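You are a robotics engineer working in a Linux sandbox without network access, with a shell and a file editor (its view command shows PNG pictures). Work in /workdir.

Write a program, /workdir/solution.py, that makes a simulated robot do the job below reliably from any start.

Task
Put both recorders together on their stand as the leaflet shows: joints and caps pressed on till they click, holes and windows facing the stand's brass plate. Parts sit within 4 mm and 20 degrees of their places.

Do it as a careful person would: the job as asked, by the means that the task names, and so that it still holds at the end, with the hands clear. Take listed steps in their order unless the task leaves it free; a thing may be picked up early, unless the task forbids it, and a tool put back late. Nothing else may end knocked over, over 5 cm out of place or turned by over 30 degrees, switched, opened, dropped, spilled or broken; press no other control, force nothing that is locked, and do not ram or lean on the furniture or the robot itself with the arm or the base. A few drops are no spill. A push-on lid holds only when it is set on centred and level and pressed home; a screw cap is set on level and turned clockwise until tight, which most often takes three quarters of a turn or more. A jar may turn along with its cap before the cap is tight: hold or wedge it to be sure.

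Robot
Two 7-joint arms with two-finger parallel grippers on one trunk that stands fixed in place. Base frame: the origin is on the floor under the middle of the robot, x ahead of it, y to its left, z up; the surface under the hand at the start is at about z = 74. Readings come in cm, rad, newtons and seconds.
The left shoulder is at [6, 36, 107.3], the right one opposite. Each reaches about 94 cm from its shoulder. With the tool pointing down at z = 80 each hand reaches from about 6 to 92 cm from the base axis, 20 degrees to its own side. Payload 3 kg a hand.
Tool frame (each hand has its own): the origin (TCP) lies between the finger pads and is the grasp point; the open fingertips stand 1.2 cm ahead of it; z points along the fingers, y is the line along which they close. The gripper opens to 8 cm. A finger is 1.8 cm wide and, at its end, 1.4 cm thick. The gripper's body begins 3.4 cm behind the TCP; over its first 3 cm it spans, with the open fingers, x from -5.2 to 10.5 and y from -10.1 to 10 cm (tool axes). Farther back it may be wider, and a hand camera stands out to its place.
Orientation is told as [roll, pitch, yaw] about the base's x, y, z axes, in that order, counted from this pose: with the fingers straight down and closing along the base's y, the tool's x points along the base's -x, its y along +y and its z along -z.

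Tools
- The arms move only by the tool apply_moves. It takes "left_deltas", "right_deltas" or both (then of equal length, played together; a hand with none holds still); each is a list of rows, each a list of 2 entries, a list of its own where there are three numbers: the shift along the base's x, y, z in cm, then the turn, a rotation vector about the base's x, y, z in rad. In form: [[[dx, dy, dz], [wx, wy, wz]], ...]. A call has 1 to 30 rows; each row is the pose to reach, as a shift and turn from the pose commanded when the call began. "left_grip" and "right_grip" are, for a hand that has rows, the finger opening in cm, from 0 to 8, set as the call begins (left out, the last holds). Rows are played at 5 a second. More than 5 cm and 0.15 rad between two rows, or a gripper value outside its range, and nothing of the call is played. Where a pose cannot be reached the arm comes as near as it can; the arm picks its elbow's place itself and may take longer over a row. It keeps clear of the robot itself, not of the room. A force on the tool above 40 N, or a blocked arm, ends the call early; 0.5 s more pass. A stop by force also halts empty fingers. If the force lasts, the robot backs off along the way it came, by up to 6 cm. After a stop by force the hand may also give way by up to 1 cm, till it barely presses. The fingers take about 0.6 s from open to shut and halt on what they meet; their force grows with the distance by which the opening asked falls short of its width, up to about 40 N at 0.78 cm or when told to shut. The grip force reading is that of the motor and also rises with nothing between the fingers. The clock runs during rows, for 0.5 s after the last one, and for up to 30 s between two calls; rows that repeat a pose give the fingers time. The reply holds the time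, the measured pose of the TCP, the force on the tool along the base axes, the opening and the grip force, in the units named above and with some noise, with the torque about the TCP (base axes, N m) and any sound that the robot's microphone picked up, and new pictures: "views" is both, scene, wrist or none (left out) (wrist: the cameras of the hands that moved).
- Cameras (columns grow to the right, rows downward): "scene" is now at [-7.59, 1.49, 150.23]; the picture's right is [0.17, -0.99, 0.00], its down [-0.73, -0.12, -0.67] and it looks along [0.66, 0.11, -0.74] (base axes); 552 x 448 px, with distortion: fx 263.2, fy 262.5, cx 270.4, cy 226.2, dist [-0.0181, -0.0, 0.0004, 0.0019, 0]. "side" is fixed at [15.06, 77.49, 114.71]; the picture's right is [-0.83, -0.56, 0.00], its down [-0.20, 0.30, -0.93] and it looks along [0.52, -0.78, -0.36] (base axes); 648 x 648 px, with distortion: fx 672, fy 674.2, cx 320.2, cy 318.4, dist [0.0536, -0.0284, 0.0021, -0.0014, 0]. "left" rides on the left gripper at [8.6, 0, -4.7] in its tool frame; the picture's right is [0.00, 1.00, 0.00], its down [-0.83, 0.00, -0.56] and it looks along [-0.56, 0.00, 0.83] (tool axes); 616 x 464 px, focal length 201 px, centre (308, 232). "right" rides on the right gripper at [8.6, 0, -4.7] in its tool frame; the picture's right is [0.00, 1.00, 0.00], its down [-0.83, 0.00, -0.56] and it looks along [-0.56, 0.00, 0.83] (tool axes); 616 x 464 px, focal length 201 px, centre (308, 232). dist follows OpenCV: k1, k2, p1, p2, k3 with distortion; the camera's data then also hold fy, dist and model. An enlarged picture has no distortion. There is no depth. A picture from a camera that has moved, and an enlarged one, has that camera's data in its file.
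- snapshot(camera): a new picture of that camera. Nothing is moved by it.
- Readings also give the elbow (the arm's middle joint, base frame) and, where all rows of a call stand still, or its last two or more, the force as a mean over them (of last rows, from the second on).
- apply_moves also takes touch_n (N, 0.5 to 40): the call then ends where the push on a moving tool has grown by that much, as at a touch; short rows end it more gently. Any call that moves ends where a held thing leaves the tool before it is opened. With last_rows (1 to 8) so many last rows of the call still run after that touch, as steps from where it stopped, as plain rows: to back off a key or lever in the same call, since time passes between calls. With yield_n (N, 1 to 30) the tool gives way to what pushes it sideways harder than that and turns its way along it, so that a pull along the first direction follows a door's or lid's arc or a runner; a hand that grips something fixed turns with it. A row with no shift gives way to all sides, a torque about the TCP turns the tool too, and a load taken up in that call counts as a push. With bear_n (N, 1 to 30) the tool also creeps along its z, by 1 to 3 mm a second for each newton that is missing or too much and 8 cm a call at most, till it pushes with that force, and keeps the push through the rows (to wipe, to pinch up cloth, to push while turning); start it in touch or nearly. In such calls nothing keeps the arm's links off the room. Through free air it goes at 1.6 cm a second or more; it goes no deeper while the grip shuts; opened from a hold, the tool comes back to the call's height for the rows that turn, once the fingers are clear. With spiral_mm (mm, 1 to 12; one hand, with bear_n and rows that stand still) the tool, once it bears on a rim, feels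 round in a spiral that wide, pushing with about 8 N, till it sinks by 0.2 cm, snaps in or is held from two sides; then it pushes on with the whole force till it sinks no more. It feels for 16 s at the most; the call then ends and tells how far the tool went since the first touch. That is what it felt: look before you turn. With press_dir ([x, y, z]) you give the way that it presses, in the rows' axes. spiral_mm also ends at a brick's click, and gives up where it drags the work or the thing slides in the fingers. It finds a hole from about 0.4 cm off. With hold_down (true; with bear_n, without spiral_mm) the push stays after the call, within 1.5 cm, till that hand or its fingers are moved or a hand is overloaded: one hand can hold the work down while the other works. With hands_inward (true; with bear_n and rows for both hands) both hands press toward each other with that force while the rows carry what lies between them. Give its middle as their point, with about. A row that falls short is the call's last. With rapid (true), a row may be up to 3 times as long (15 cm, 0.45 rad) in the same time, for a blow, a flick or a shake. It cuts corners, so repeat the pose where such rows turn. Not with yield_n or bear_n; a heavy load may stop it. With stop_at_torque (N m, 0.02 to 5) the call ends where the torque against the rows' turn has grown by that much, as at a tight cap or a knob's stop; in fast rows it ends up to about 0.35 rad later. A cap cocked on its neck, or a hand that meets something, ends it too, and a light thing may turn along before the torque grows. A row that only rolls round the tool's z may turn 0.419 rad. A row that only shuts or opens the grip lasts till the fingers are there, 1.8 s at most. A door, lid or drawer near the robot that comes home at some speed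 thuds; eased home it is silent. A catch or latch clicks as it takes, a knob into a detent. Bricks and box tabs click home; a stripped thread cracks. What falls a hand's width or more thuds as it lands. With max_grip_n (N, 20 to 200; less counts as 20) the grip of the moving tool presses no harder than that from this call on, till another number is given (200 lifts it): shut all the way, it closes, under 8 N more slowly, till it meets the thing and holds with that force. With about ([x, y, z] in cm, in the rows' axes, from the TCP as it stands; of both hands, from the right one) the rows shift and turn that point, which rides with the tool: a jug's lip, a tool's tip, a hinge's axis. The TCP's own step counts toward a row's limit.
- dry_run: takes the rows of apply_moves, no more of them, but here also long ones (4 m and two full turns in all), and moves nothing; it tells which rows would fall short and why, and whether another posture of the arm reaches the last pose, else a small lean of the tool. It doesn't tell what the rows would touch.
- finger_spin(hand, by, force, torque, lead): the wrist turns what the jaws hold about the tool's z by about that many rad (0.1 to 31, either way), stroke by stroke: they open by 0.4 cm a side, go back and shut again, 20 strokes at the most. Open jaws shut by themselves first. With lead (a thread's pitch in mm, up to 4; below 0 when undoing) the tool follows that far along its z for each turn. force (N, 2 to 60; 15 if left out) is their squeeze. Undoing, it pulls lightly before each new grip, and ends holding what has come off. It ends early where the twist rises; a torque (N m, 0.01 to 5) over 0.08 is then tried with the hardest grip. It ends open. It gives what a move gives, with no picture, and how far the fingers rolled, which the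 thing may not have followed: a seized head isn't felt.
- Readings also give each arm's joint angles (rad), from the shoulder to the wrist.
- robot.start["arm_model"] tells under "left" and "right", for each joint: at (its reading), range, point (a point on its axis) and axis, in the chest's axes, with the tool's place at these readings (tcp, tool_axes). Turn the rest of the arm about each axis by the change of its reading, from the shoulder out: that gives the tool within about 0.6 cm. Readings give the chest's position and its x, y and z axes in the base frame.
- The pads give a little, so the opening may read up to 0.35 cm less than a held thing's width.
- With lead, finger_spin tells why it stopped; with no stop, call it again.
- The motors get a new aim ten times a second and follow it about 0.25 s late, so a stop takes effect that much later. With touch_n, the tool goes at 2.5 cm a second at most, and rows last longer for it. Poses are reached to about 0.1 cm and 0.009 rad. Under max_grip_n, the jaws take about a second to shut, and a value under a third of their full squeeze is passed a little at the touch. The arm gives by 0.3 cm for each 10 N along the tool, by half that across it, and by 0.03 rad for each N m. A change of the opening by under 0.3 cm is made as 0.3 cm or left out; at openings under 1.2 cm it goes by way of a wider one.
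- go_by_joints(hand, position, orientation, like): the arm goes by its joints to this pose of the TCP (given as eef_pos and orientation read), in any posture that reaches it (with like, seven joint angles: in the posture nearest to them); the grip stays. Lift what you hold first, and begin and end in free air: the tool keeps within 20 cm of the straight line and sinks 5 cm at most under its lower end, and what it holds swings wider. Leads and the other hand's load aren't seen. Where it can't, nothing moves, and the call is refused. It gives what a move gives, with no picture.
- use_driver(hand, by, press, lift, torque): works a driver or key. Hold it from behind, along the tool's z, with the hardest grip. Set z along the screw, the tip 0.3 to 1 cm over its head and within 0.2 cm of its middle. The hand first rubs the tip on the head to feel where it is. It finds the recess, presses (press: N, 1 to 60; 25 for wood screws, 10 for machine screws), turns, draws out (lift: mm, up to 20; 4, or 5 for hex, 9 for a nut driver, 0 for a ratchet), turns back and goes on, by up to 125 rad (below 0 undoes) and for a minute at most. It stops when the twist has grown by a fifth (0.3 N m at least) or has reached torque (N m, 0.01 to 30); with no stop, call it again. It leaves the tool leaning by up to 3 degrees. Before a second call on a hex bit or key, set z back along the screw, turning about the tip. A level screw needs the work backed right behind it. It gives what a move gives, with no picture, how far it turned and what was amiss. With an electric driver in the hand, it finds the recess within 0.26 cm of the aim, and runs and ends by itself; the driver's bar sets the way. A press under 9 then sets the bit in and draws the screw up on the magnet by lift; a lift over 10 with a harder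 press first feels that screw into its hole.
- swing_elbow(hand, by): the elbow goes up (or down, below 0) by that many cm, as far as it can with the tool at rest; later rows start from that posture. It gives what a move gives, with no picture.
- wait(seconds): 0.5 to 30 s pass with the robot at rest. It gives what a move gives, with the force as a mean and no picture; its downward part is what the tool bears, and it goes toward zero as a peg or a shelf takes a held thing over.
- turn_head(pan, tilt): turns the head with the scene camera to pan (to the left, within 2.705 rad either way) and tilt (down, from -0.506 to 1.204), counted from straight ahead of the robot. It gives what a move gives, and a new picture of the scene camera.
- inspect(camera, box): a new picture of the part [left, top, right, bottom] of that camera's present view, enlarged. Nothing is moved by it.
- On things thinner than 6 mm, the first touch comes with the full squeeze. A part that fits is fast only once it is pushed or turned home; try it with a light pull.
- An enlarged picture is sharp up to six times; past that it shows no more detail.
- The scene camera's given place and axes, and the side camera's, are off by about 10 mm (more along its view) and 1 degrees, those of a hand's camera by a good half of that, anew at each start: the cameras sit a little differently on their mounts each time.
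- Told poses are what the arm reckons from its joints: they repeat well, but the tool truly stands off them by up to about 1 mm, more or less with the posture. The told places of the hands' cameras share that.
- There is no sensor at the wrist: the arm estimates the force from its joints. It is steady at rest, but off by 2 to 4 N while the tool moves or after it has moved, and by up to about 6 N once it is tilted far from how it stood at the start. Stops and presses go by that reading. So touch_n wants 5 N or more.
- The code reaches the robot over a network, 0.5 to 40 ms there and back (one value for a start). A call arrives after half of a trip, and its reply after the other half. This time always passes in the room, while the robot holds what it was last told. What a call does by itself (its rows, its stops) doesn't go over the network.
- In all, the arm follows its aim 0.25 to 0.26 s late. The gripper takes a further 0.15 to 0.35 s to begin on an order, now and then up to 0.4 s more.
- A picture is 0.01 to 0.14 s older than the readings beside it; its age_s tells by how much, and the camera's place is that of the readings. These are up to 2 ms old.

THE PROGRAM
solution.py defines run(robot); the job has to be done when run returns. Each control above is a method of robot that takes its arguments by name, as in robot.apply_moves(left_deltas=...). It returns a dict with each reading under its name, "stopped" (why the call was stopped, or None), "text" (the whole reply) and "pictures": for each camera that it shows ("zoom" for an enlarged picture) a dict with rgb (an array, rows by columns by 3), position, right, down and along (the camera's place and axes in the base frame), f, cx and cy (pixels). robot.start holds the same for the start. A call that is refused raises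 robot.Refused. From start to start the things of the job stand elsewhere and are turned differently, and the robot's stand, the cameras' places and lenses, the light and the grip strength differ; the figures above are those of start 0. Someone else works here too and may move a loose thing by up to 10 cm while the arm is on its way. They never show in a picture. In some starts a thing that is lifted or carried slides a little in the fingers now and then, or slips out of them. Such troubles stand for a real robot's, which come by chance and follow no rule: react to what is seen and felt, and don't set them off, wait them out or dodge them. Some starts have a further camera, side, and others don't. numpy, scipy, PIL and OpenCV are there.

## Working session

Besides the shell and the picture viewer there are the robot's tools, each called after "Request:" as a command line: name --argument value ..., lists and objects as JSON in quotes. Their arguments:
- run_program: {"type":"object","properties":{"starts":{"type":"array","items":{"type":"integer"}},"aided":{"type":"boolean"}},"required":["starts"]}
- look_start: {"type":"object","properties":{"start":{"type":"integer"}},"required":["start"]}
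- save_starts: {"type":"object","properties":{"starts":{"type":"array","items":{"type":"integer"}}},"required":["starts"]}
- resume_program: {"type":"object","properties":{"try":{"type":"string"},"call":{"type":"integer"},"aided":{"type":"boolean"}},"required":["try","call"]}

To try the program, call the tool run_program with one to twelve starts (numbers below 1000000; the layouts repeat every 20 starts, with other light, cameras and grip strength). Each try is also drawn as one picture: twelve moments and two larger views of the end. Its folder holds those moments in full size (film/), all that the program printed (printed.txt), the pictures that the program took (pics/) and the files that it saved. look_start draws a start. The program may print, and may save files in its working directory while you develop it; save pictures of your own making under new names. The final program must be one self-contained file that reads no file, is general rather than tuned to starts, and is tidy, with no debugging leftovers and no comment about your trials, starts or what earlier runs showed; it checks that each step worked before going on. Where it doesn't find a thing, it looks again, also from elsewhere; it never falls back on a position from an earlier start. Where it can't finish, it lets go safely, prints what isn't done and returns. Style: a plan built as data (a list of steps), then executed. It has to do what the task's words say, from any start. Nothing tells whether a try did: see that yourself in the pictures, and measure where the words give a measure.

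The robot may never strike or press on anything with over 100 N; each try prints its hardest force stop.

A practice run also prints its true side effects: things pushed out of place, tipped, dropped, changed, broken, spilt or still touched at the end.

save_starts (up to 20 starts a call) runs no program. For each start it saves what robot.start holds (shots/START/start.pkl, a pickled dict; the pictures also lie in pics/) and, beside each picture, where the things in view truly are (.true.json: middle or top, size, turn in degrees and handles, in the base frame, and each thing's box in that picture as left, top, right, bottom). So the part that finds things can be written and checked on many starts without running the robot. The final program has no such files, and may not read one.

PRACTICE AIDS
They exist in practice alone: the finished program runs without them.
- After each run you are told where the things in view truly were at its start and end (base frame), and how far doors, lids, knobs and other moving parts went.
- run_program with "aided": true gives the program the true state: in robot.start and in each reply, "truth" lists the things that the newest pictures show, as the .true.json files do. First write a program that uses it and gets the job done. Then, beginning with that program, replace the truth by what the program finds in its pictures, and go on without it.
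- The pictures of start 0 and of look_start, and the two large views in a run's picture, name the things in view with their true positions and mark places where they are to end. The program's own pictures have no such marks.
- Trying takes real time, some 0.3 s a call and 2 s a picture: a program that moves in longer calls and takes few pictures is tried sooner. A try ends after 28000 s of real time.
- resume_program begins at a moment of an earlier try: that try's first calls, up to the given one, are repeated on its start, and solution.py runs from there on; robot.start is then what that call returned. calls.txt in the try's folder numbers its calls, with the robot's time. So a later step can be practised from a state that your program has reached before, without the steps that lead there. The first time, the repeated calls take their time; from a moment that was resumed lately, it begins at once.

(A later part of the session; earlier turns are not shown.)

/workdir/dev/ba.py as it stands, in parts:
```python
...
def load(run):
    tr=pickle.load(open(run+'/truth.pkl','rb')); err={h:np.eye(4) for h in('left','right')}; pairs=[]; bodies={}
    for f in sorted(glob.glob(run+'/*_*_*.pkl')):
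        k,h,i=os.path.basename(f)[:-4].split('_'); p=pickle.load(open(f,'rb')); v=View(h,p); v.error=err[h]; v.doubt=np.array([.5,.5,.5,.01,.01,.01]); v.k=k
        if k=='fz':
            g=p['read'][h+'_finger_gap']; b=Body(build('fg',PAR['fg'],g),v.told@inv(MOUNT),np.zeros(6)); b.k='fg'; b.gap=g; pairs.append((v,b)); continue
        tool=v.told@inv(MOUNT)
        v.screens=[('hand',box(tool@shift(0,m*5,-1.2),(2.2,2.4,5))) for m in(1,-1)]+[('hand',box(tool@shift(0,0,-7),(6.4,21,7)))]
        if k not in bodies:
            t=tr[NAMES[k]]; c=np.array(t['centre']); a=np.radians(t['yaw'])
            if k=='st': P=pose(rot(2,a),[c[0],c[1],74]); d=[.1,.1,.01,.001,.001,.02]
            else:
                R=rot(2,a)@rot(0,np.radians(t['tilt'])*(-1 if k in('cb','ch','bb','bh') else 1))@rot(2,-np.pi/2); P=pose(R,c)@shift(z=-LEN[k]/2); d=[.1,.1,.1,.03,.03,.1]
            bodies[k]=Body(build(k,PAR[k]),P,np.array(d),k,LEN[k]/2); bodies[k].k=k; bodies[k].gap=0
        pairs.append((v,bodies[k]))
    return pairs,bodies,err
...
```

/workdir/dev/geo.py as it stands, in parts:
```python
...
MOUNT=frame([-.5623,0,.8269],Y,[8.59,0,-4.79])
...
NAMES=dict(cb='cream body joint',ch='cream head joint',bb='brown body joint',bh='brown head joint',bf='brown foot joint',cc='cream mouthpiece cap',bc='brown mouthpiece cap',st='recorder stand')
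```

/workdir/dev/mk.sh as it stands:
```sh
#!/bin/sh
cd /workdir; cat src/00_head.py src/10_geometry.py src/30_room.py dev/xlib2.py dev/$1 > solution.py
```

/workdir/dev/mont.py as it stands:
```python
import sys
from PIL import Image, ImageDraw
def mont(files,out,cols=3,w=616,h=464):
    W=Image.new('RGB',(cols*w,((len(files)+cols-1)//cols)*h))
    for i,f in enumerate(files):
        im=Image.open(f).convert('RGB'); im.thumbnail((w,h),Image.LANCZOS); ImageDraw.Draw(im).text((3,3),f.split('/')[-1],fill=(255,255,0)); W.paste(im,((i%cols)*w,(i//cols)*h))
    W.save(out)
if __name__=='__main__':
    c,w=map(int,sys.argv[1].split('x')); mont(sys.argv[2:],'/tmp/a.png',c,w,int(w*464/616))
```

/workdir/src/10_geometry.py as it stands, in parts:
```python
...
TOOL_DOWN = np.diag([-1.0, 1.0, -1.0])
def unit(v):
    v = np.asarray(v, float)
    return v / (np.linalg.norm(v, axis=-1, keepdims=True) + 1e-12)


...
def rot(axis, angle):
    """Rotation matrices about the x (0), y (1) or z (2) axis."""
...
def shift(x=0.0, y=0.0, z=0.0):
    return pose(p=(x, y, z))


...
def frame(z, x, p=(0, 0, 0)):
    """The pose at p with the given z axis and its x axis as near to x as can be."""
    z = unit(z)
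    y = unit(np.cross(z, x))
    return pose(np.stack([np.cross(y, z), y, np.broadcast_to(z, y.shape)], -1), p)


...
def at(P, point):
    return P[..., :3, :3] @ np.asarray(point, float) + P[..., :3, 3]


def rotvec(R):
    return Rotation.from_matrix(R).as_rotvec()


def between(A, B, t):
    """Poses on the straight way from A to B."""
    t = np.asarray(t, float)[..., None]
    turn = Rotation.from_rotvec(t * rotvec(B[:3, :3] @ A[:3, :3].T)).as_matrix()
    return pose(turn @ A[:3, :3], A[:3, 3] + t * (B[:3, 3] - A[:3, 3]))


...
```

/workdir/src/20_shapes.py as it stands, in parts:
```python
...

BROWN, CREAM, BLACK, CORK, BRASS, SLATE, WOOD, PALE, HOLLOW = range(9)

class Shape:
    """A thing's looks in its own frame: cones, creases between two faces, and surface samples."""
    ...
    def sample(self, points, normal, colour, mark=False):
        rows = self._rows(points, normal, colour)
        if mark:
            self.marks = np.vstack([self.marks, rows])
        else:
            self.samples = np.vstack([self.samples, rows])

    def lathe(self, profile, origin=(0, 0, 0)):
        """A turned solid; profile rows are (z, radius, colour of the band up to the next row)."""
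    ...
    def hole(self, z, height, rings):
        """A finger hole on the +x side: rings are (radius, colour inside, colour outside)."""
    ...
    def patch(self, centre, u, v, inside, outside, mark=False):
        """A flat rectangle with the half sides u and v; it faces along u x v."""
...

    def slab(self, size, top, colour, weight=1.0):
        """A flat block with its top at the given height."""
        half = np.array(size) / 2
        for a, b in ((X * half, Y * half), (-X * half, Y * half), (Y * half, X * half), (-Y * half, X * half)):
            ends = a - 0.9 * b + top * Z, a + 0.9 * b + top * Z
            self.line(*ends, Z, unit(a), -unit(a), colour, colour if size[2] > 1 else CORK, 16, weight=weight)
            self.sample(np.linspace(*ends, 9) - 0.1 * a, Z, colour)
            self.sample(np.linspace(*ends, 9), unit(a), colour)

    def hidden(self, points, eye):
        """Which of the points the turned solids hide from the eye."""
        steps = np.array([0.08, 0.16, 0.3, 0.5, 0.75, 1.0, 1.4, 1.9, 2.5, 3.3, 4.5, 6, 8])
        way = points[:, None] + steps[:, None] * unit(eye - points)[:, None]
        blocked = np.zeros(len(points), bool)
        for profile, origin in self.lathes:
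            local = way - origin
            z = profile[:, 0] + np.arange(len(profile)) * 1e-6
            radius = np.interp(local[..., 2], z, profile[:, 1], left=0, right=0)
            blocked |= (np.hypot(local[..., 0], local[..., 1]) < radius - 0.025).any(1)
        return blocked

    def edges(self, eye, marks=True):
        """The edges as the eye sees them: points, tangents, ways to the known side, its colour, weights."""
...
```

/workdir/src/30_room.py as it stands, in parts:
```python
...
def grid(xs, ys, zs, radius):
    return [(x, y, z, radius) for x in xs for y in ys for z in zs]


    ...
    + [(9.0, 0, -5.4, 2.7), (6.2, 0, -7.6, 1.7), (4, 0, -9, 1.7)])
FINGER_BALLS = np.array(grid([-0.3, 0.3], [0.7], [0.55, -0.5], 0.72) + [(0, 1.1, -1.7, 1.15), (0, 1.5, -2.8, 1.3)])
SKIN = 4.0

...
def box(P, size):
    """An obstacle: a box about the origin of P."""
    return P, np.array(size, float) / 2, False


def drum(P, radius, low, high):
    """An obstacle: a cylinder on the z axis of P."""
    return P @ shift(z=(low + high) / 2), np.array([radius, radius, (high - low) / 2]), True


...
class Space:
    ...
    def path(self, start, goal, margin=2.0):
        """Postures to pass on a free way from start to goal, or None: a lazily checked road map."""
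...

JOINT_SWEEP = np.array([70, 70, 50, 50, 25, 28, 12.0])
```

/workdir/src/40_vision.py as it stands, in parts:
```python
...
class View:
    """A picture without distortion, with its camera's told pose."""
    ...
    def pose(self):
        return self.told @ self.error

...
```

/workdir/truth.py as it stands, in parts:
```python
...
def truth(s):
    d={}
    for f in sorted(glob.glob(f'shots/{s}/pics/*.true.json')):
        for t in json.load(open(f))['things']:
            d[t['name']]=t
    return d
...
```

View /tmp/a.png

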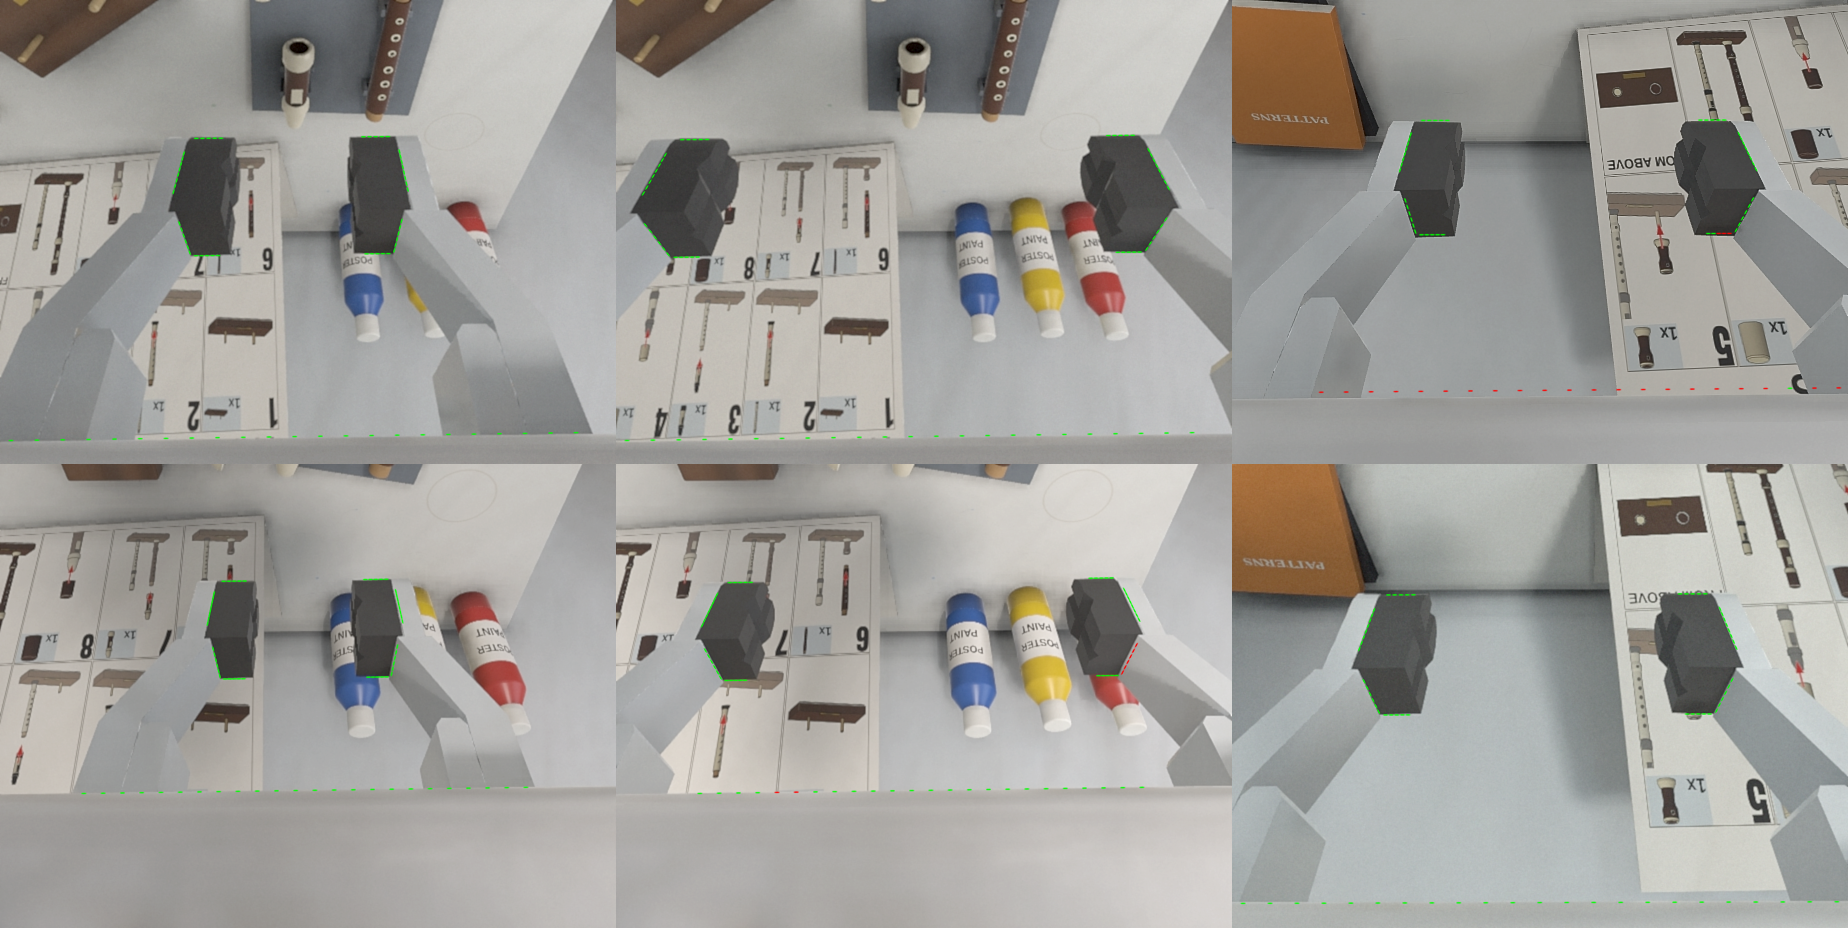

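```bash
cd /workdir/dev; df -h /workdir /tmp | cat; cat > /tmp/t.py <<'E'
from ba import *
for f in sorted(glob.glob('../runs/012_start0/*_right_*.pkl'))[::2]:
    p=pickle.load(open(f,'rb')); r=p['read']; T=pose(Rotation.from_euler('xyz',r['right_orientation']).as_matrix()@TOOL_DOWN,r['right_eef_pos']); v=View('right',p)
    D=inv(T)@v.told@inv(MOUNT); print(os.path.basename(f),D[:3,3],T[:3,:3]@D[:3,3],rotvec(D[:3,:3]))
print({k:(x if k not in('rgb','read') else 0) for k,x in p.items()}); print(r)
sys.path.insert(0,'..'); os.chdir('..'); from truth import truth
for s in range(20):
    t=truth(s); o=[]
    for bn,ks in(('sopranino parts board',('cb','ch')),('descant parts board',('bb','bh'))):
        b=t[bn]; B=pose(rot(2,np.radians(b['yaw'])),b['centre'])
        for k in ks: o+=list(at(inv(B),t[NAMES[k]]['centre'])[:2])+[t[NAMES[k]]['yaw']-b['yaw']]
    l=t.get('recorder leaflet'); c=(np.array(t['sopranino parts board']['centre'])+t['descant parts board']['centre'])/2
    print(s,np.round(o,1),'|',c[:2],np.array(l['centre'][:2])-c[:2],l['yaw'])
E
PYTHONPATH=. python3 /tmp/t.py
```

```text
Filesystem      Size  Used Avail Use% Mounted on
/dev/vda        252G  1.9G   80G   3% /
/dev/vda        252G  1.9G   80G   3% /Traceback (most recent call last):
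  File "/tmp/t.py", line 1, in <module>
    from ba import *
  File "/workdir/dev/ba.py", line 1, in <module>
    from geo import *
  File "/workdir/dev/geo.py", line 1, in <module>
    from lib import *
  File "/workdir/dev/lib.py", line 3, in <module>
    for _f in sorted(glob.glob('/workdir/src/[0-9]*.py')): exec(compile(open(_f).read(),_f,'exec'))
                                                           ~~~~^^^^^^^^^^^^^^^^^^^^^^^^^^^^^^^^^^^^
  File "/workdir/src/00_head.py", line 5, in <module>
    import cv2
ModuleNotFoundError: No module named 'cv2'
```

```bash
cd /workdir; python3 dev/mont.py 4x480 shots/{1,2,3,5,7,8,9,12,13,15,16,18}/pics/000_scene.png
```

```text
(no output)
```

View /tmp/a.png

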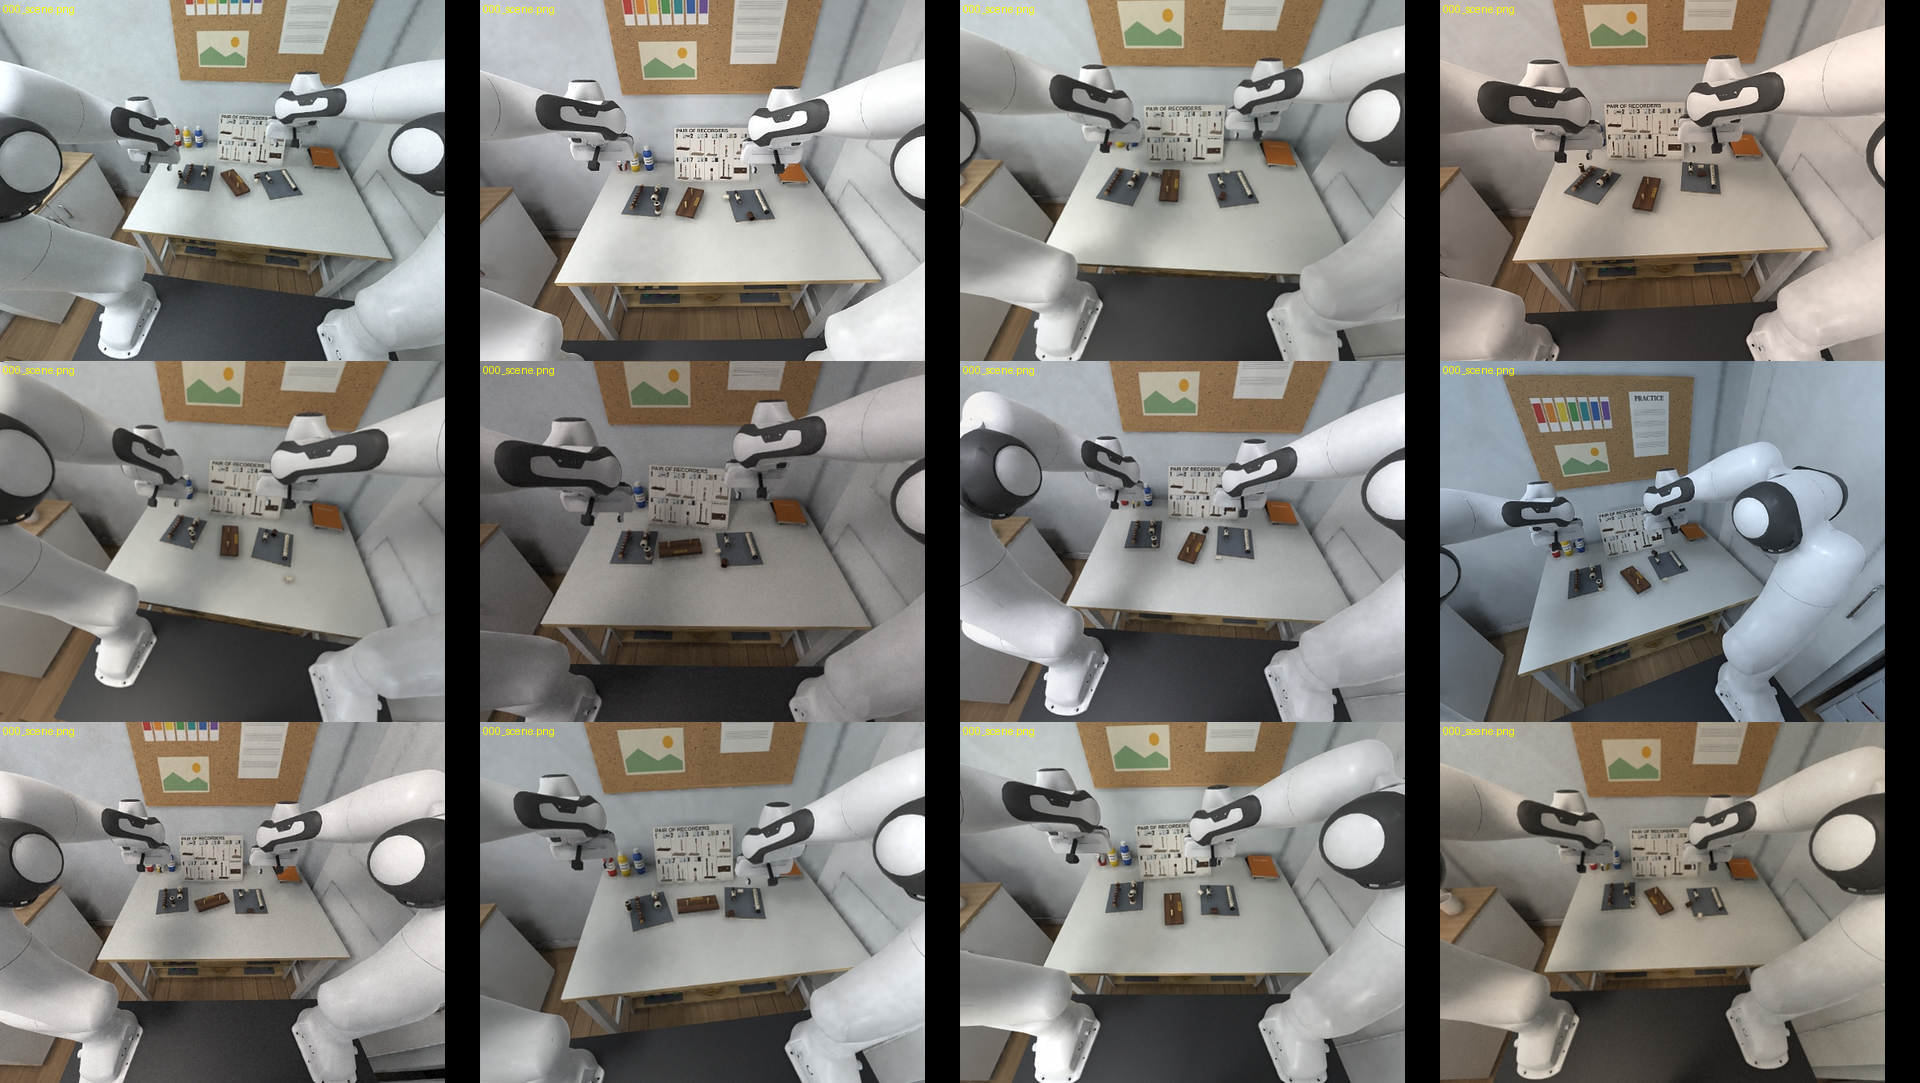

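```bash
cd /workdir/dev; cp /tmp/t.py t.py; python3 t.py
```

```text
bc_right_0.pkl [0.02  0.078 0.093] [ 0.067 -0.098 -0.035] [-0.001  0.    -0.001]
bc_right_2.pkl [-0.109 -0.053  0.03 ] [ 0.072 -0.101  0.013] [ 0.    -0.001  0.001]
cb_right_0.pkl [0.056 0.083 0.065] [ 0.053 -0.107  0.009] [-0.001  0.    -0.001]
cc_right_0.pkl [ 0.072 -0.054  0.044] [ 0.066 -0.072 -0.024] [0.001 0.003 0.001]
cc_right_2.pkl [-0.11  -0.054  0.029] [ 0.04  -0.12  -0.002] [-0.    -0.002 -0.001]
ch_right_0.pkl [0.062 0.001 0.087] [ 0.055 -0.092 -0.003] [ 0.001  0.002 -0.001]
fz_right_0.pkl [-0.062 -0.083  0.036] [ 0.062 -0.083 -0.036] [ 0.001 -0.    -0.001]
fz_right_5.pkl [-0.062 -0.083  0.036] [ 0.062 -0.083 -0.036] [ 0.001 -0.    -0.001]
st_right_0.pkl [-0.032  0.064  0.023] [ 0.031 -0.049 -0.047] [-0.002 -0.001 -0.   ]
st_right_2.pkl [ 0.031 -0.024 -0.022] [ 0.017 -0.041  0.008] [ 0.001  0.001 -0.001]
st_right_4.pkl [ 0.107 -0.018  0.047] [ 0.076 -0.09   0.014] [-0.001  0.001 -0.001]
{'position': array([48.19, -1.22, 97.14]), 'right': array([-0.705, -0.476, -0.526]), 'down': array([-0.614,  0.781,  0.115]), 'along': array([ 0.356,  0.405, -0.842]), 'f': 565.5, 'cx': 310.8, 'cy': 233.4, 'age_s': 0.032, 'rgb': 0, 'name': 'st_right_4', 'read': 0}
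{'stopped': None, 'clock': 127.6, 'left_eef_pos': [35.01, 39.98, 104.96], 'left_orientation': [0.0, 0.0, -0.004], 'left_force': [-1.3, 1.4, 0.6], 'left_mean force': [-1.38, 1.52, 0.66], 'left_moment': [-0.22, -0.13, -0.14], 'left_finger_gap': 8.0, 'left_grip_force': 0.1, 'left_joint angles': [-0.663, -0.93, 0.496, 2.826, 0.419, 1.215, -0.51], 'left_elbow': [-8.1, 19.99, 132.01], 'right_eef_pos': [48.54, 5.87, 90.23], 'right_orientation': [-0.606, 0.387, 1.909], 'right_force': [1.0, 0.0, 2.0], 'right_mean force': [1.03, 0.0, 2.01], 'right_moment': [0.22, 0.19, -0.07], 'right_finger_gap': 8.0, 'right_grip_force': 0.0, 'right_joint angles': [-1.077, -0.855, 1.984, 2.272, 0.351, 0.241, -1.197], 'right_elbow': [0.31, -9.5, 125.51], 'chest position': [-0.01, 0.0, 107.3], 'chest axes': [[1.0, 0.0, 0.0], [0.0, 1.0, 0.0], [0.0, 0.0, 1.0]], 'head pan, tilt': [0.168, 0.831], 'truth': [{'name': 'recorder stand', 'centre': [56.7, 8.6, 76.9], 'size': [20.0, 9.0, 5.8], 'yaw': -55.0, 'tilt': 0, 'foot_top_z': [74.0, 79.8]}, {'name': 'cream body joint', 'centre': [63.3, -22.5, 76.4], 'size': [2.5, 2.4, 16.9], 'yaw': -89.0, 'tilt': 90, 'foot_top_z': [75.1, 77.7]}, {'name': 'brown foot joint', 'centre': [52.2, 27.3, 77.5], 'size': [3.2, 3.0, 5.8], 'yaw': -106.0, 'tilt': 0, 'foot_top_z': [74.6, 80.4]}, {'name': 'cream head joint', 'centre': [67.1, -11.4, 76.4], 'size': [2.4, 2.4, 8.9], 'yaw': -89.0, 'tilt': 90, 'foot_top_z': [75.1, 77.7]}, {'name': 'cream mouthpiece cap', 'centre': [73.1, -7.1, 75.7], 'size': [2.3, 2.2, 2.7], 'yaw': 98.0, 'tilt': 91, 'foot_top_z': [74.5, 76.8]}, {'name': 'brown body joint', 'centre': [63.4, 38.9, 76.6], 'size': [2.4, 2.4, 18.0], 'yaw': -94.0, 'tilt': 90, 'foot_top_z': [75.3, 77.9]}, {'name': 'brown head joint', 'centre': [67.5, 29.6, 76.7], 'size': [3.1, 3.1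, 11.7], 'yaw': -93.0, 'tilt': 90, 'foot_top_z': [75.1, 78.3]}, {'name': 'brown mouthpiece cap', 'centre': [56.6, -7.2, 76.0], 'size': [3.0, 2.9, 3.5], 'yaw': 46.0, 'tilt': 89, 'foot_top_z': [74.5, 77.5]}, {'name': 'sopranino parts board', 'centre': [63.3, -16.5, 75.2], 'size': [19.0, 22.0, 2.4], 'yaw': -89.0, 'tilt': 0, 'foot_top_z': [74.0, 76.4]}, {'name': 'descant parts board', 'centre': [63.4, 34.4, 75.3], 'size': [19.0, 22.0, 2.7], 'yaw': -94.0, 'tilt': 0, 'foot_top_z': [74.0, 76.7]}, {'name': 'recorder leaflet', 'centre': [92.3, 7.3, 87.3], 'size': [42.0, 19.3, 26.5], 'yaw': -83.0, 'tilt': 0, 'foot_top_z': [74.0, 100.5]}]}
0 [ 6.  -0.1  0.  -5.   3.9  0.  -4.5 -0.3  0.   4.5  4.4  1. ] | [63.35  8.95] [28.95 -1.65] -83.0
1 [ 6.  -0.   0.  -5.   3.9  0.  -4.6 -0.3  0.   4.4  4.4  0. ] | [74.5  3.9] [25.6 -6.9] -90.0Traceback (most recent call last):
  File "/workdir/dev/t.py", line 13, in <module>
    print(s,np.round(o,1),'|',c[:2],np.array(l['centre'][:2])-c[:2],l['yaw'])
                                             ~^^^^^^^^^^
TypeError: 'NoneType' object is not subscriptable
```

```bash
cd /workdir/dev; sed -i "s/v=View(h,p); v.error/v=View(h,p)\n        if os.environ.get('RD'): v.told=pose(Rotation.from_euler('xyz',p['read'][h+'_orientation']).as_matrix()@TOOL_DOWN,p['read'][h+'_eef_pos'])@MOUNT\n        v.error/" ba.py; RD=1 python3 ba4.py | tail -30 | cut -c1-200 | sed -n '1p;9,40p'; cat > t.py <<'E'
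from ba import *
sys.path.insert(0,'..'); os.chdir('..'); from truth import truth
for s in range(20):
    t=truth(s); o=[]
    for bn,ks in(('sopranino parts board',('cb','ch')),('descant parts board',('bb','bh'))):
        b=t[bn]; B=pose(rot(2,np.radians(b['yaw'])),b['centre'])
        for k in ks: o+=list(at(inv(B),t[NAMES[k]]['centre'])[:2])+[t[NAMES[k]]['yaw']-b['yaw']]
    l=t.get('recorder leaflet'); c=(np.array(t['sopranino parts board']['centre'])+t['descant parts board']['centre'])/2
    print(s,np.round(o,1),'|',c[:2],l and (np.array(l['centre'][:2])-c[:2],l['yaw']))
E
python3 t.py
```

```text
7 {'bb': (0.013, 0.96), 'bc': (0.008, 0.84), 'bf': (0.006, 0.91), 'bh': (0.01, 0.91), 'cb': (0.007, 0.99), 'cc': (0.005, 0.95), 'ch': (0.01, 0.95), 'st': (0.009, 0.99)}
st ch=0.251(1) zb0=0.762(2) top=2.654(2) hx=9.997(1) hy=4.483(1) px=5.014(1) py=0.795(0) ra=0.327(0) rb=0.427(0) za=5.789(2) zb=5.759(2) ly=-3.216(0) lx=3.019(0) lw=0.713(0)
[ 0.303 -0.034  0.351] [-0.003  0.006  0.007] [-0.] [0.018 0.019 0.023 0.001 0.001 0.001]
[-0.852  0.332  0.106] [ 0.008  0.011 -0.002] [0.] [0.021 0.021 0.024 0.001 0.001 0.001]
[ 0.096 -0.116 -1.293] [-0.004  0.004  0.011] [-0.] [0.023 0.025 0.023 0.001 0.001 0.001]
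[-0.11   0.166  0.547] [-0.004 -0.001  0.003] [-0.] [0.021 0.02  0.024 0.001 0.001 0.001]
bb [ 0.055  0.091 -0.06 ] [ 0.004 -0.007 -0.03 ]
bc [-0.041  0.056  0.028] [-0.003  0.008 -0.03 ]
bf [0.038 0.072 0.071] [-0.002  0.001  0.003]
bh [0.029 0.127 0.142] [-0.006 -0.    -0.058]
cb [-0.003  0.033 -0.037] [ 0.003  0.    -0.069]
cc [0.024 0.041 0.009] [0.002 0.    0.015]
ch [0.029 0.047 0.043] [ 0.006  0.006 -0.084]
st [0.047 0.002 0.037] [-0.     0.     0.005]
bb [ 0.017 -0.003 -0.006] [ 0.006 -0.005 -0.047]
bc [-0.005  0.041  0.052] [ 0.004  0.    -0.051]
bf [ 0.023 -0.035  0.048] [0.024 0.006 0.083]
bh [-0.008  0.022  0.027] [ 0.005  0.001 -0.056]
cb [-0.066  0.033 -0.026] [-0.009  0.    -0.064]
cc [ 0.001 -0.017 -0.015] [ 0.002  0.005 -0.079]
ch [0.025 0.031 0.013] [-0.008 -0.007 -0.081]
st [ 0.018  0.024 -0.011] [-0.002 -0.     0.001]
view errors [0.013 0.017 0.017 0.    0.    0.   ]
0 [ 6.  -0.1  0.  -5.   3.9  0.  -4.5 -0.3  0.   4.5  4.4  1. ] | [63.35  8.95] (array([28.95, -1.65]), -83.0)
1 [ 6.  -0.   0.  -5.   3.9  0.  -4.6 -0.3  0.   4.4  4.4  0. ] | [74.5  3.9] (array([25.6, -6.9]), -90.0)
2 [ 5.9 -0.   0.  -5.1  4.   0.  -4.6 -0.3  0.   4.5  4.3  0. ] | [76.7 -1.1] None
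3 [ 6.  -0.1  0.  -5.   4.   0.  -4.5 -0.3  0.   4.5  4.3  0. ] | [59.55  4.85] (array([27.45, -2.55]), -87.0)
4 [ 5.9  0.   0.  -5.   4.   0.  -4.5 -0.3  0.   4.5  4.4  0. ] | [68.6  0.7] None
5 [ 6.  -0.2  0.  -5.   4.   0.  -4.5 -0.2  0.   4.5  4.4  0. ] | [75.    0.75] None
6 [ 5.9 -0.   0.  -5.1  3.9  0.  -4.5 -0.3  0.   4.5  4.4  0. ] | [ 59.1 -10.2] None
7 [ 6.  -0.1  0.  -5.   4.   0.  -4.5 -0.2  0.   4.4  4.4  0. ] | [60.6   8.25] None
8 [ 5.9 -0.1  0.  -5.   4.   0.  -4.5 -0.3  0.   4.5  4.3  0. ] | [68.7   4.95] None
9 [ 6.1 -0.1  0.  -5.   3.9  0.  -4.5 -0.4  0.   4.4  4.4  0. ] | [67.65  0.45] (array([26.25, -7.95]), -89.0)
10 [ 5.9 -0.1  0.  -5.   3.9  0.  -4.6 -0.2  0.   4.4  4.4  0. ] | [75.  -4.8] None
11 [ 5.9  0.   0.  -5.1  3.9  0.  -4.6 -0.2  0.   4.5  4.3  0. ] | [69.05 -5.  ] None
12 [ 5.9 -0.1  0.  -5.1  3.9  0.  -4.6 -0.3  0.   4.4  4.4  0. ] | [75.4 -9.5] None
13 [ 6.   0.   0.  -5.   3.9  0.  -4.6 -0.3  0.   4.4  4.3  0. ] | [74.1   3.25] None
14 [ 6.  -0.   0.  -5.1  3.9  0.  -4.5 -0.4  0.   4.5  4.3  0. ] | [63.15  7.9 ] (array([ 28.75, -13.8 ]), -96.0)
15 [ 5.9 -0.1  0.  -5.1  4.   0.  -4.5 -0.3  0.   4.5  4.3  0. ] | [70.1 -7. ] None
16 [ 6.  -0.1  0.  -5.   3.9  0.  -4.5 -0.2  0.   4.5  4.4  0. ] | [66.15  4.  ] (array([26.65, -1.6 ]), -85.0)
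17 [ 6.   0.   0.  -5.1  4.   0.  -4.5 -0.4  0.   4.4  4.4  1. ] | [65.6  1.6] (array([27.3, -3. ]), -89.0)
18 [ 6.  -0.   0.  -5.1  4.   0.  -4.5 -0.4  0.   4.4  4.4  0. ] | [66.45 -6.2 ] (array([28.05, -3.  ]), -89.0)
19 [ 5.9 -0.   0.  -5.1  4.   0.  -4.6 -0.4  0.   4.4  4.3  0. ] | [61.1  -1.45] None
```

```bash
cd /workdir; cat > src/00_head.py <<'E'
"""Puts a sopranino and a descant recorder together on their stand, in the leaflet's order."""
from dataclasses import dataclass
from itertools import product

import cv2
import numpy as np
from numpy.linalg import inv, norm
from scipy.ndimage import gaussian_filter1d
from scipy.sparse.csgraph import dijkstra
from scipy.spatial.distance import cdist
from scipy.spatial.transform import Rotation


class Trouble(Exception):
    """Something did not go as it should."""


E
python3 - <<'E'
s=open('src/10_geometry.py').read()
s=s.replace('''def between(A, B, t):''','''def from_angles(position, angles):
    return pose(rot(2, angles[2]) @ rot(1, angles[1]) @ rot(0, angles[0]) @ TOOL_DOWN, position)


def to_angles(P):
    m = P[:3, :3] @ TOOL_DOWN
    yaw, pitch = np.arctan2(m[1, 0], m[0, 0]), np.arctan2(-m[2, 0], np.hypot(m[0, 0], m[1, 0]))
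    rest = rot(1, -pitch) @ rot(2, -yaw) @ m
    return [float(np.arctan2(rest[2, 1], rest[1, 1])), float(pitch), float(yaw)]


def between(A, B, t):''')
open('src/10_geometry.py','w').write(s+'\n\n')
s=open('src/20_shapes.py').read()
a=s.index('    def slab('); b=s.index('    def hidden(')
s=s[:a]+'''    def slab(self, half_x, half_y, low, top, bevel, colour, side_colour):
        """A flat block with bevelled upper edges."""
        for a, b in ((X * half_x, Y * half_y), (-X * half_x, Y * half_y), (Y * half_y, X * half_x),
                     (-Y * half_y, X * half_x)):
            out = unit(a)
            rims = [(a - bevel * out + top * Z, Z, unit(out + Z) if bevel else out, -out, colour, side_colour)]
            if bevel:
                rims += [(a + (top - bevel) * Z, out, unit(out + Z), -Z, colour, colour),
                         (a + low * Z, out, -Z, Z, colour, colour)]
            for middle, *faces in rims:
                self.line(middle - 0.85 * b, middle + 0.85 * b, *faces, 20, weight=0.5)
            for inset in (0.3, 0.7, 0.95):
                self.sample(np.linspace(a - b, a + b, 9) * inset + top * Z, Z, colour)

'''+s[b:]
s=s.replace("BROWN, CREAM, BLACK, CORK, BRASS, SLATE, WOOD, PALE, HOLLOW = range(9)","BROWN, CREAM, BLACK, CORK, BRASS, SLATE, WOOD, PALE, HOLLOW = range(9)")
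open('src/20_shapes.py','w').write(s+'\n\n')
s=open('src/30_room.py').read()
s=s.replace('''FINGER_BALLS = np.array(grid([-0.3, 0.3], [0.7], [0.55, -0.5], 0.72) + [(0, 1.1, -1.7, 1.15), (0, 1.5, -2.8, 1.3)])
SKIN = 4.0''','''FINGER_BALLS = np.array(grid([-0.62, 0, 0.62], [0.3, 1.1], [-0.5, 0.2, 0.87], 0.3)
                        + [(0, 1.3, -1.6, 1.0), (0, 1.6, -2.7, 1.25)])
JOINT_SWEEP = np.array([70, 70, 50, 50, 25, 28, 12.0])   # how far a radian of each joint may carry the hand
SKIN = 4.0''').replace('''

JOINT_SWEEP = np.array([70, 70, 50, 50, 25, 28, 12.0])
''','\n\n')
open('src/30_room.py','w').write(s)
E
cat > src/35_things.py <<'E'
# ---------------------------------------------------------------- the things of the job

TABLE = 74.0
STAND_TOP = 2.6


class Thing:
    """A thing in the room: its looks, the obstacles it makes, and its pose once it is found."""

    def __init__(self, name, shape, blocks=(), pivot=0.0):
        self.name, self.shape, self.blocks = name, shape, list(blocks)
        self.pivot = pivot      # height on its axis about which turns are told
        self.pose = None
        self.marks = True       # whether its turn about its axis is known
        self.support = 0.0      # the share of its edges that the last fit bore out
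        self.seen = 0           # how many edge points that fit had in sight

    @property
    def middle(self):
        return at(self.pose, self.pivot * Z)

    def solids(self, P=None):
        P = self.pose if P is None else P
        return [] if P is None else [(P @ place, half, is_round) for place, half, is_round in self.blocks]


class Part(Thing):
    """A recorder part: z runs from its lower end up its axis, and its holes or window face along x."""

    def __init__(self, name, profile, sites, holes=(), window=None):
        shape = Shape()
        shape.lathe(profile)
        self.profile = np.array(profile, float)[:, :2]
        self.length, self.radius = self.profile.max(0)
        self.sites = sites      # heights at which the pads get a good hold
        for z, raised, rings in holes:
            shape.hole(z, self.radius_at(z) + raised, rings)
        if window:
            height, half_width, low, high, inside, outside = window
            shape.patch((height, 0, (low + high) / 2), Y * half_width, Z * (high - low) / 2, inside, outside, mark=True)
        self.keyed = bool(holes or window)
        cuts = np.linspace(0, self.length, int(self.length / 4.6) + 2 + self.keyed)
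        blocks = [drum(pose(), self.radius_at(np.linspace(a, b, 40)).max(), a, b) for a, b in zip(cuts, cuts[1:])]
        super().__init__(name, shape, blocks, self.length / 2)
        self.marks = False

    def radius_at(self, z):
        return np.interp(z, self.profile[:, 0] + np.arange(len(self.profile)) * 1e-6, self.profile[:, 1])

    def balls(self):
        z = np.linspace(0.6, self.length - 0.6, int(self.length / 0.9) + 1)
        radii = self.radius_at(z[:, None] + np.linspace(-0.6, 0.6, 7)).max(1)
        return np.c_[np.zeros((len(z), 2)), z, radii]


def make_parts():
    B, C, K, H = BROWN, CREAM, BLACK, HOLLOW

    def ringed(radius, width=0.158):
        return [(radius, K, C), (radius + width, C, B)]

    return [
        Part("cream body",
             [(0, 0, H), (0, .4, K), (0, 1.22, K), (.22, 1.22, K), (1.0, .905, C), (2.62, .8, C), (3.23, .995, C),
              (4.02, .995, C), (4.44, .815, C), (15.69, .955, C), (15.69, .745, CORK), (16.9, .745, CORK),
              (16.9, 0, CORK)],
             sites=(7.3, 9.5, 11.9, 14.6),
             holes=[(3.62, 0, [(.246, K, C)])] + [(5.835 + 1.558 * k, 0, [(.293, K, C)]) for k in range(6)]),
        Part("cream head",
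             [(0, 0, H), (0, .705, K), (0, 1.015, K), (.21, 1.157, K), (1.22, 1.157, K), (1.64, 1.024, C),
              (1.95, .98, C), (5.76, .93, K), (6.0, 1.096, K), (6.685, 1.096, K), (6.785, .894, K), (7.54, .874, K),
              (8.9, .577, K), (8.9, 0, K)],
             sites=(0.8, 2.9, 3.78, 6.35), window=(.96, .422, 3.625, 5.544, K, C)),
        Part("cream cap",
             [(0, 0, H), (0, .936, C), (0, 1.132, C), (2.556, 1.086, C), (2.7, .927, C), (2.7, 0, C)],
             sites=(0.3, 1.35, 2.3)),
        Part("brown foot",
             [(0, 0, H), (0, .528, C), (0, 1.6, C), (.41, 1.6, C), (1.206, 1.144, B), (2.98, .947, B), (3.59, 1.068, B),
              (4.095, 1.349, B), (5.49, 1.349, C), (5.8, 1.204, C), (5.8, .907, H), (5.8, 0, H)],
             sites=(2.5, 4.8), holes=[(4.74, 0, ringed(.23, .122))]),
        Part("brown body",
             [(0, 0, CORK), (0, .793, CORK), (1.275, .793, B), (1.275, .976, B), (16.4, 1.177, B), (16.4, .977, CORK),
              (18, .977, CORK), (18, 0, CORK)],
             sites=(6.3, 8.4, 10.5, 12.5, 15.3),
             holes=[(z, .04, ringed(r)) for z, r in ((3.275, .185), (5.285, .26), (7.295, .211), (9.51, .286),
                                                     (11.53, .286), (13.55, .236))]),
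        Part("brown head",
             [(0, 0, H), (0, 1.065, C), (0, 1.3, C), (.305, 1.556, C), (1.73, 1.556, C), (2.216, 1.343, B),
              (2.61, 1.242, B), (7.595, 1.196, C), (7.985, 1.484, C), (8.8, 1.484, C), (8.9, 1.229, C),
              (10.02, 1.183, C), (11.7, .833, C), (11.7, 0, C)],
             sites=(1.05, 3.7, 5.15, 8.55), window=(1.272, .559, 4.79, 6.823, C, B)),
        Part("brown cap",
             [(0, 0, H), (0, 1.244, B), (0, 1.472, B), (3.36, 1.413, B), (3.5, 1.26, B), (3.5, 0, B)],
             sites=(0.5, 1.75, 2.8))]


PEGS = {"thin peg": (5.01, 0.795, 0.327), "thick peg": (-5.01, 0.795, 0.427)}   # x and y on the stand, radius
PEG_HEIGHT = 3.15


def make_stand():
    """The stand's frame lies on the table, with the brass plate toward -y."""
    shape = Shape()
    shape.slab(10.0, 4.485, 0.72, STAND_TOP + 0.03, 0.25, WOOD, WOOD)
    shape.patch((0, -3.215, STAND_TOP + 0.03), X * 3.02, Y * 0.713, BRASS, WOOD, mark=True)
    blocks = [box(shift(z=STAND_TOP / 2), (20, 9, STAND_TOP))]
    for x, y, radius in PEGS.values():
        low, top = STAND_TOP + 0.03, STAND_TOP + PEG_HEIGHT
        shape.lathe([(low, 0, CORK), (low, radius, CORK), (top - 0.1, radius, CORK), (top, radius - 0.1, CORK),
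                     (top, 0, CORK)], (x, y, 0))
        blocks.append(drum(shift(x, y), radius, low, top))
    return Thing("stand", shape, blocks, STAND_TOP)


def make_board(name, cradles):
    """A parts board; cradles are (x, y, half the gap between the two posts, their height)."""
    shape = Shape()
    shape.slab(9.5, 11.0, 0, 0.6, 0, SLATE, CORK)
    posts = [box(shift(x + side * (gap + 0.2), y, height / 2), (0.4, 0.8, height))
             for x, y, gap, height in cradles for side in (1, -1)]
    return Thing(name, shape, [box(shift(z=0.3), (19, 22, 0.6))] + posts)


def make_boards():
    return [make_board("sopranino board", [(5.96, -3.0, .87, 2.4), (5.96, 5.2, .96, 2.4),
                                           (-5.04, 1.8, 1.0, 2.4), (-5.04, 4.75, .97, 2.4)]),
            make_board("descant board", [(-4.53, -6.0, 1.04, 2.7), (-4.53, 4.9, 1.18, 2.7),
                                         (4.46, 1.8, 1.27, 2.7), (4.46, 5.5, 1.23, 2.7)])]


def make_fingers(gap):
    """What a hand's camera sees of its own pads and of the edge of the hand, in the tool frame."""
    shape = Shape()
    for side in (1, -1):
        def line(a, b, normal_a, normal_b, into, colour, count):
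            ends = [np.array([x, side * (y + gap / 2), z]) for x, y, z in (a, b)]
            shape.line(*ends, normal_a, normal_b, into, BLACK, colour, count)

        line((.875, .967, -.3), (.875, .965, .62), X, X, -side * Y, PALE, 8)
        line((.7, .802, -.678), (-.6, .802, -.678), -Z, -Z, -side * Y, PALE, 6)
        line((.875, .2, .922), (.875, .85, .922), X, Z, -Z, BLACK, 5)
        line((-.716, .2, -.678), (-.716, .75, -.678), -Z, -X, X, BLACK, 5)
        shape.sample([(.875, side * (y + gap / 2), z) for y in (.4, .7) for z in (0, .4, .8)], X, BLACK)
    shape.line((1.615, -3.5, -3.536), (1.615, 3.5, -3.536), X, Z, -Z, PALE, PALE, 16, weight=0.5)
    return Thing("fingers", shape)


E
cat > dev/ba5b.py <<'E'
exec(open('ba5.py').read())
E
cd dev; git --version; sed -n 1,5p lib.py
```

```text
import glob,pickle,sys,time,warnings
warnings.simplefilter('ignore')
for _f in sorted(glob.glob('/workdir/src/[0-9]*.py')): exec(compile(open(_f).read(),_f,'exec'))
from PIL import Image
np.set_printoptions(precision=3,suppress=True,linewidth=170)bash: git: command not found
```

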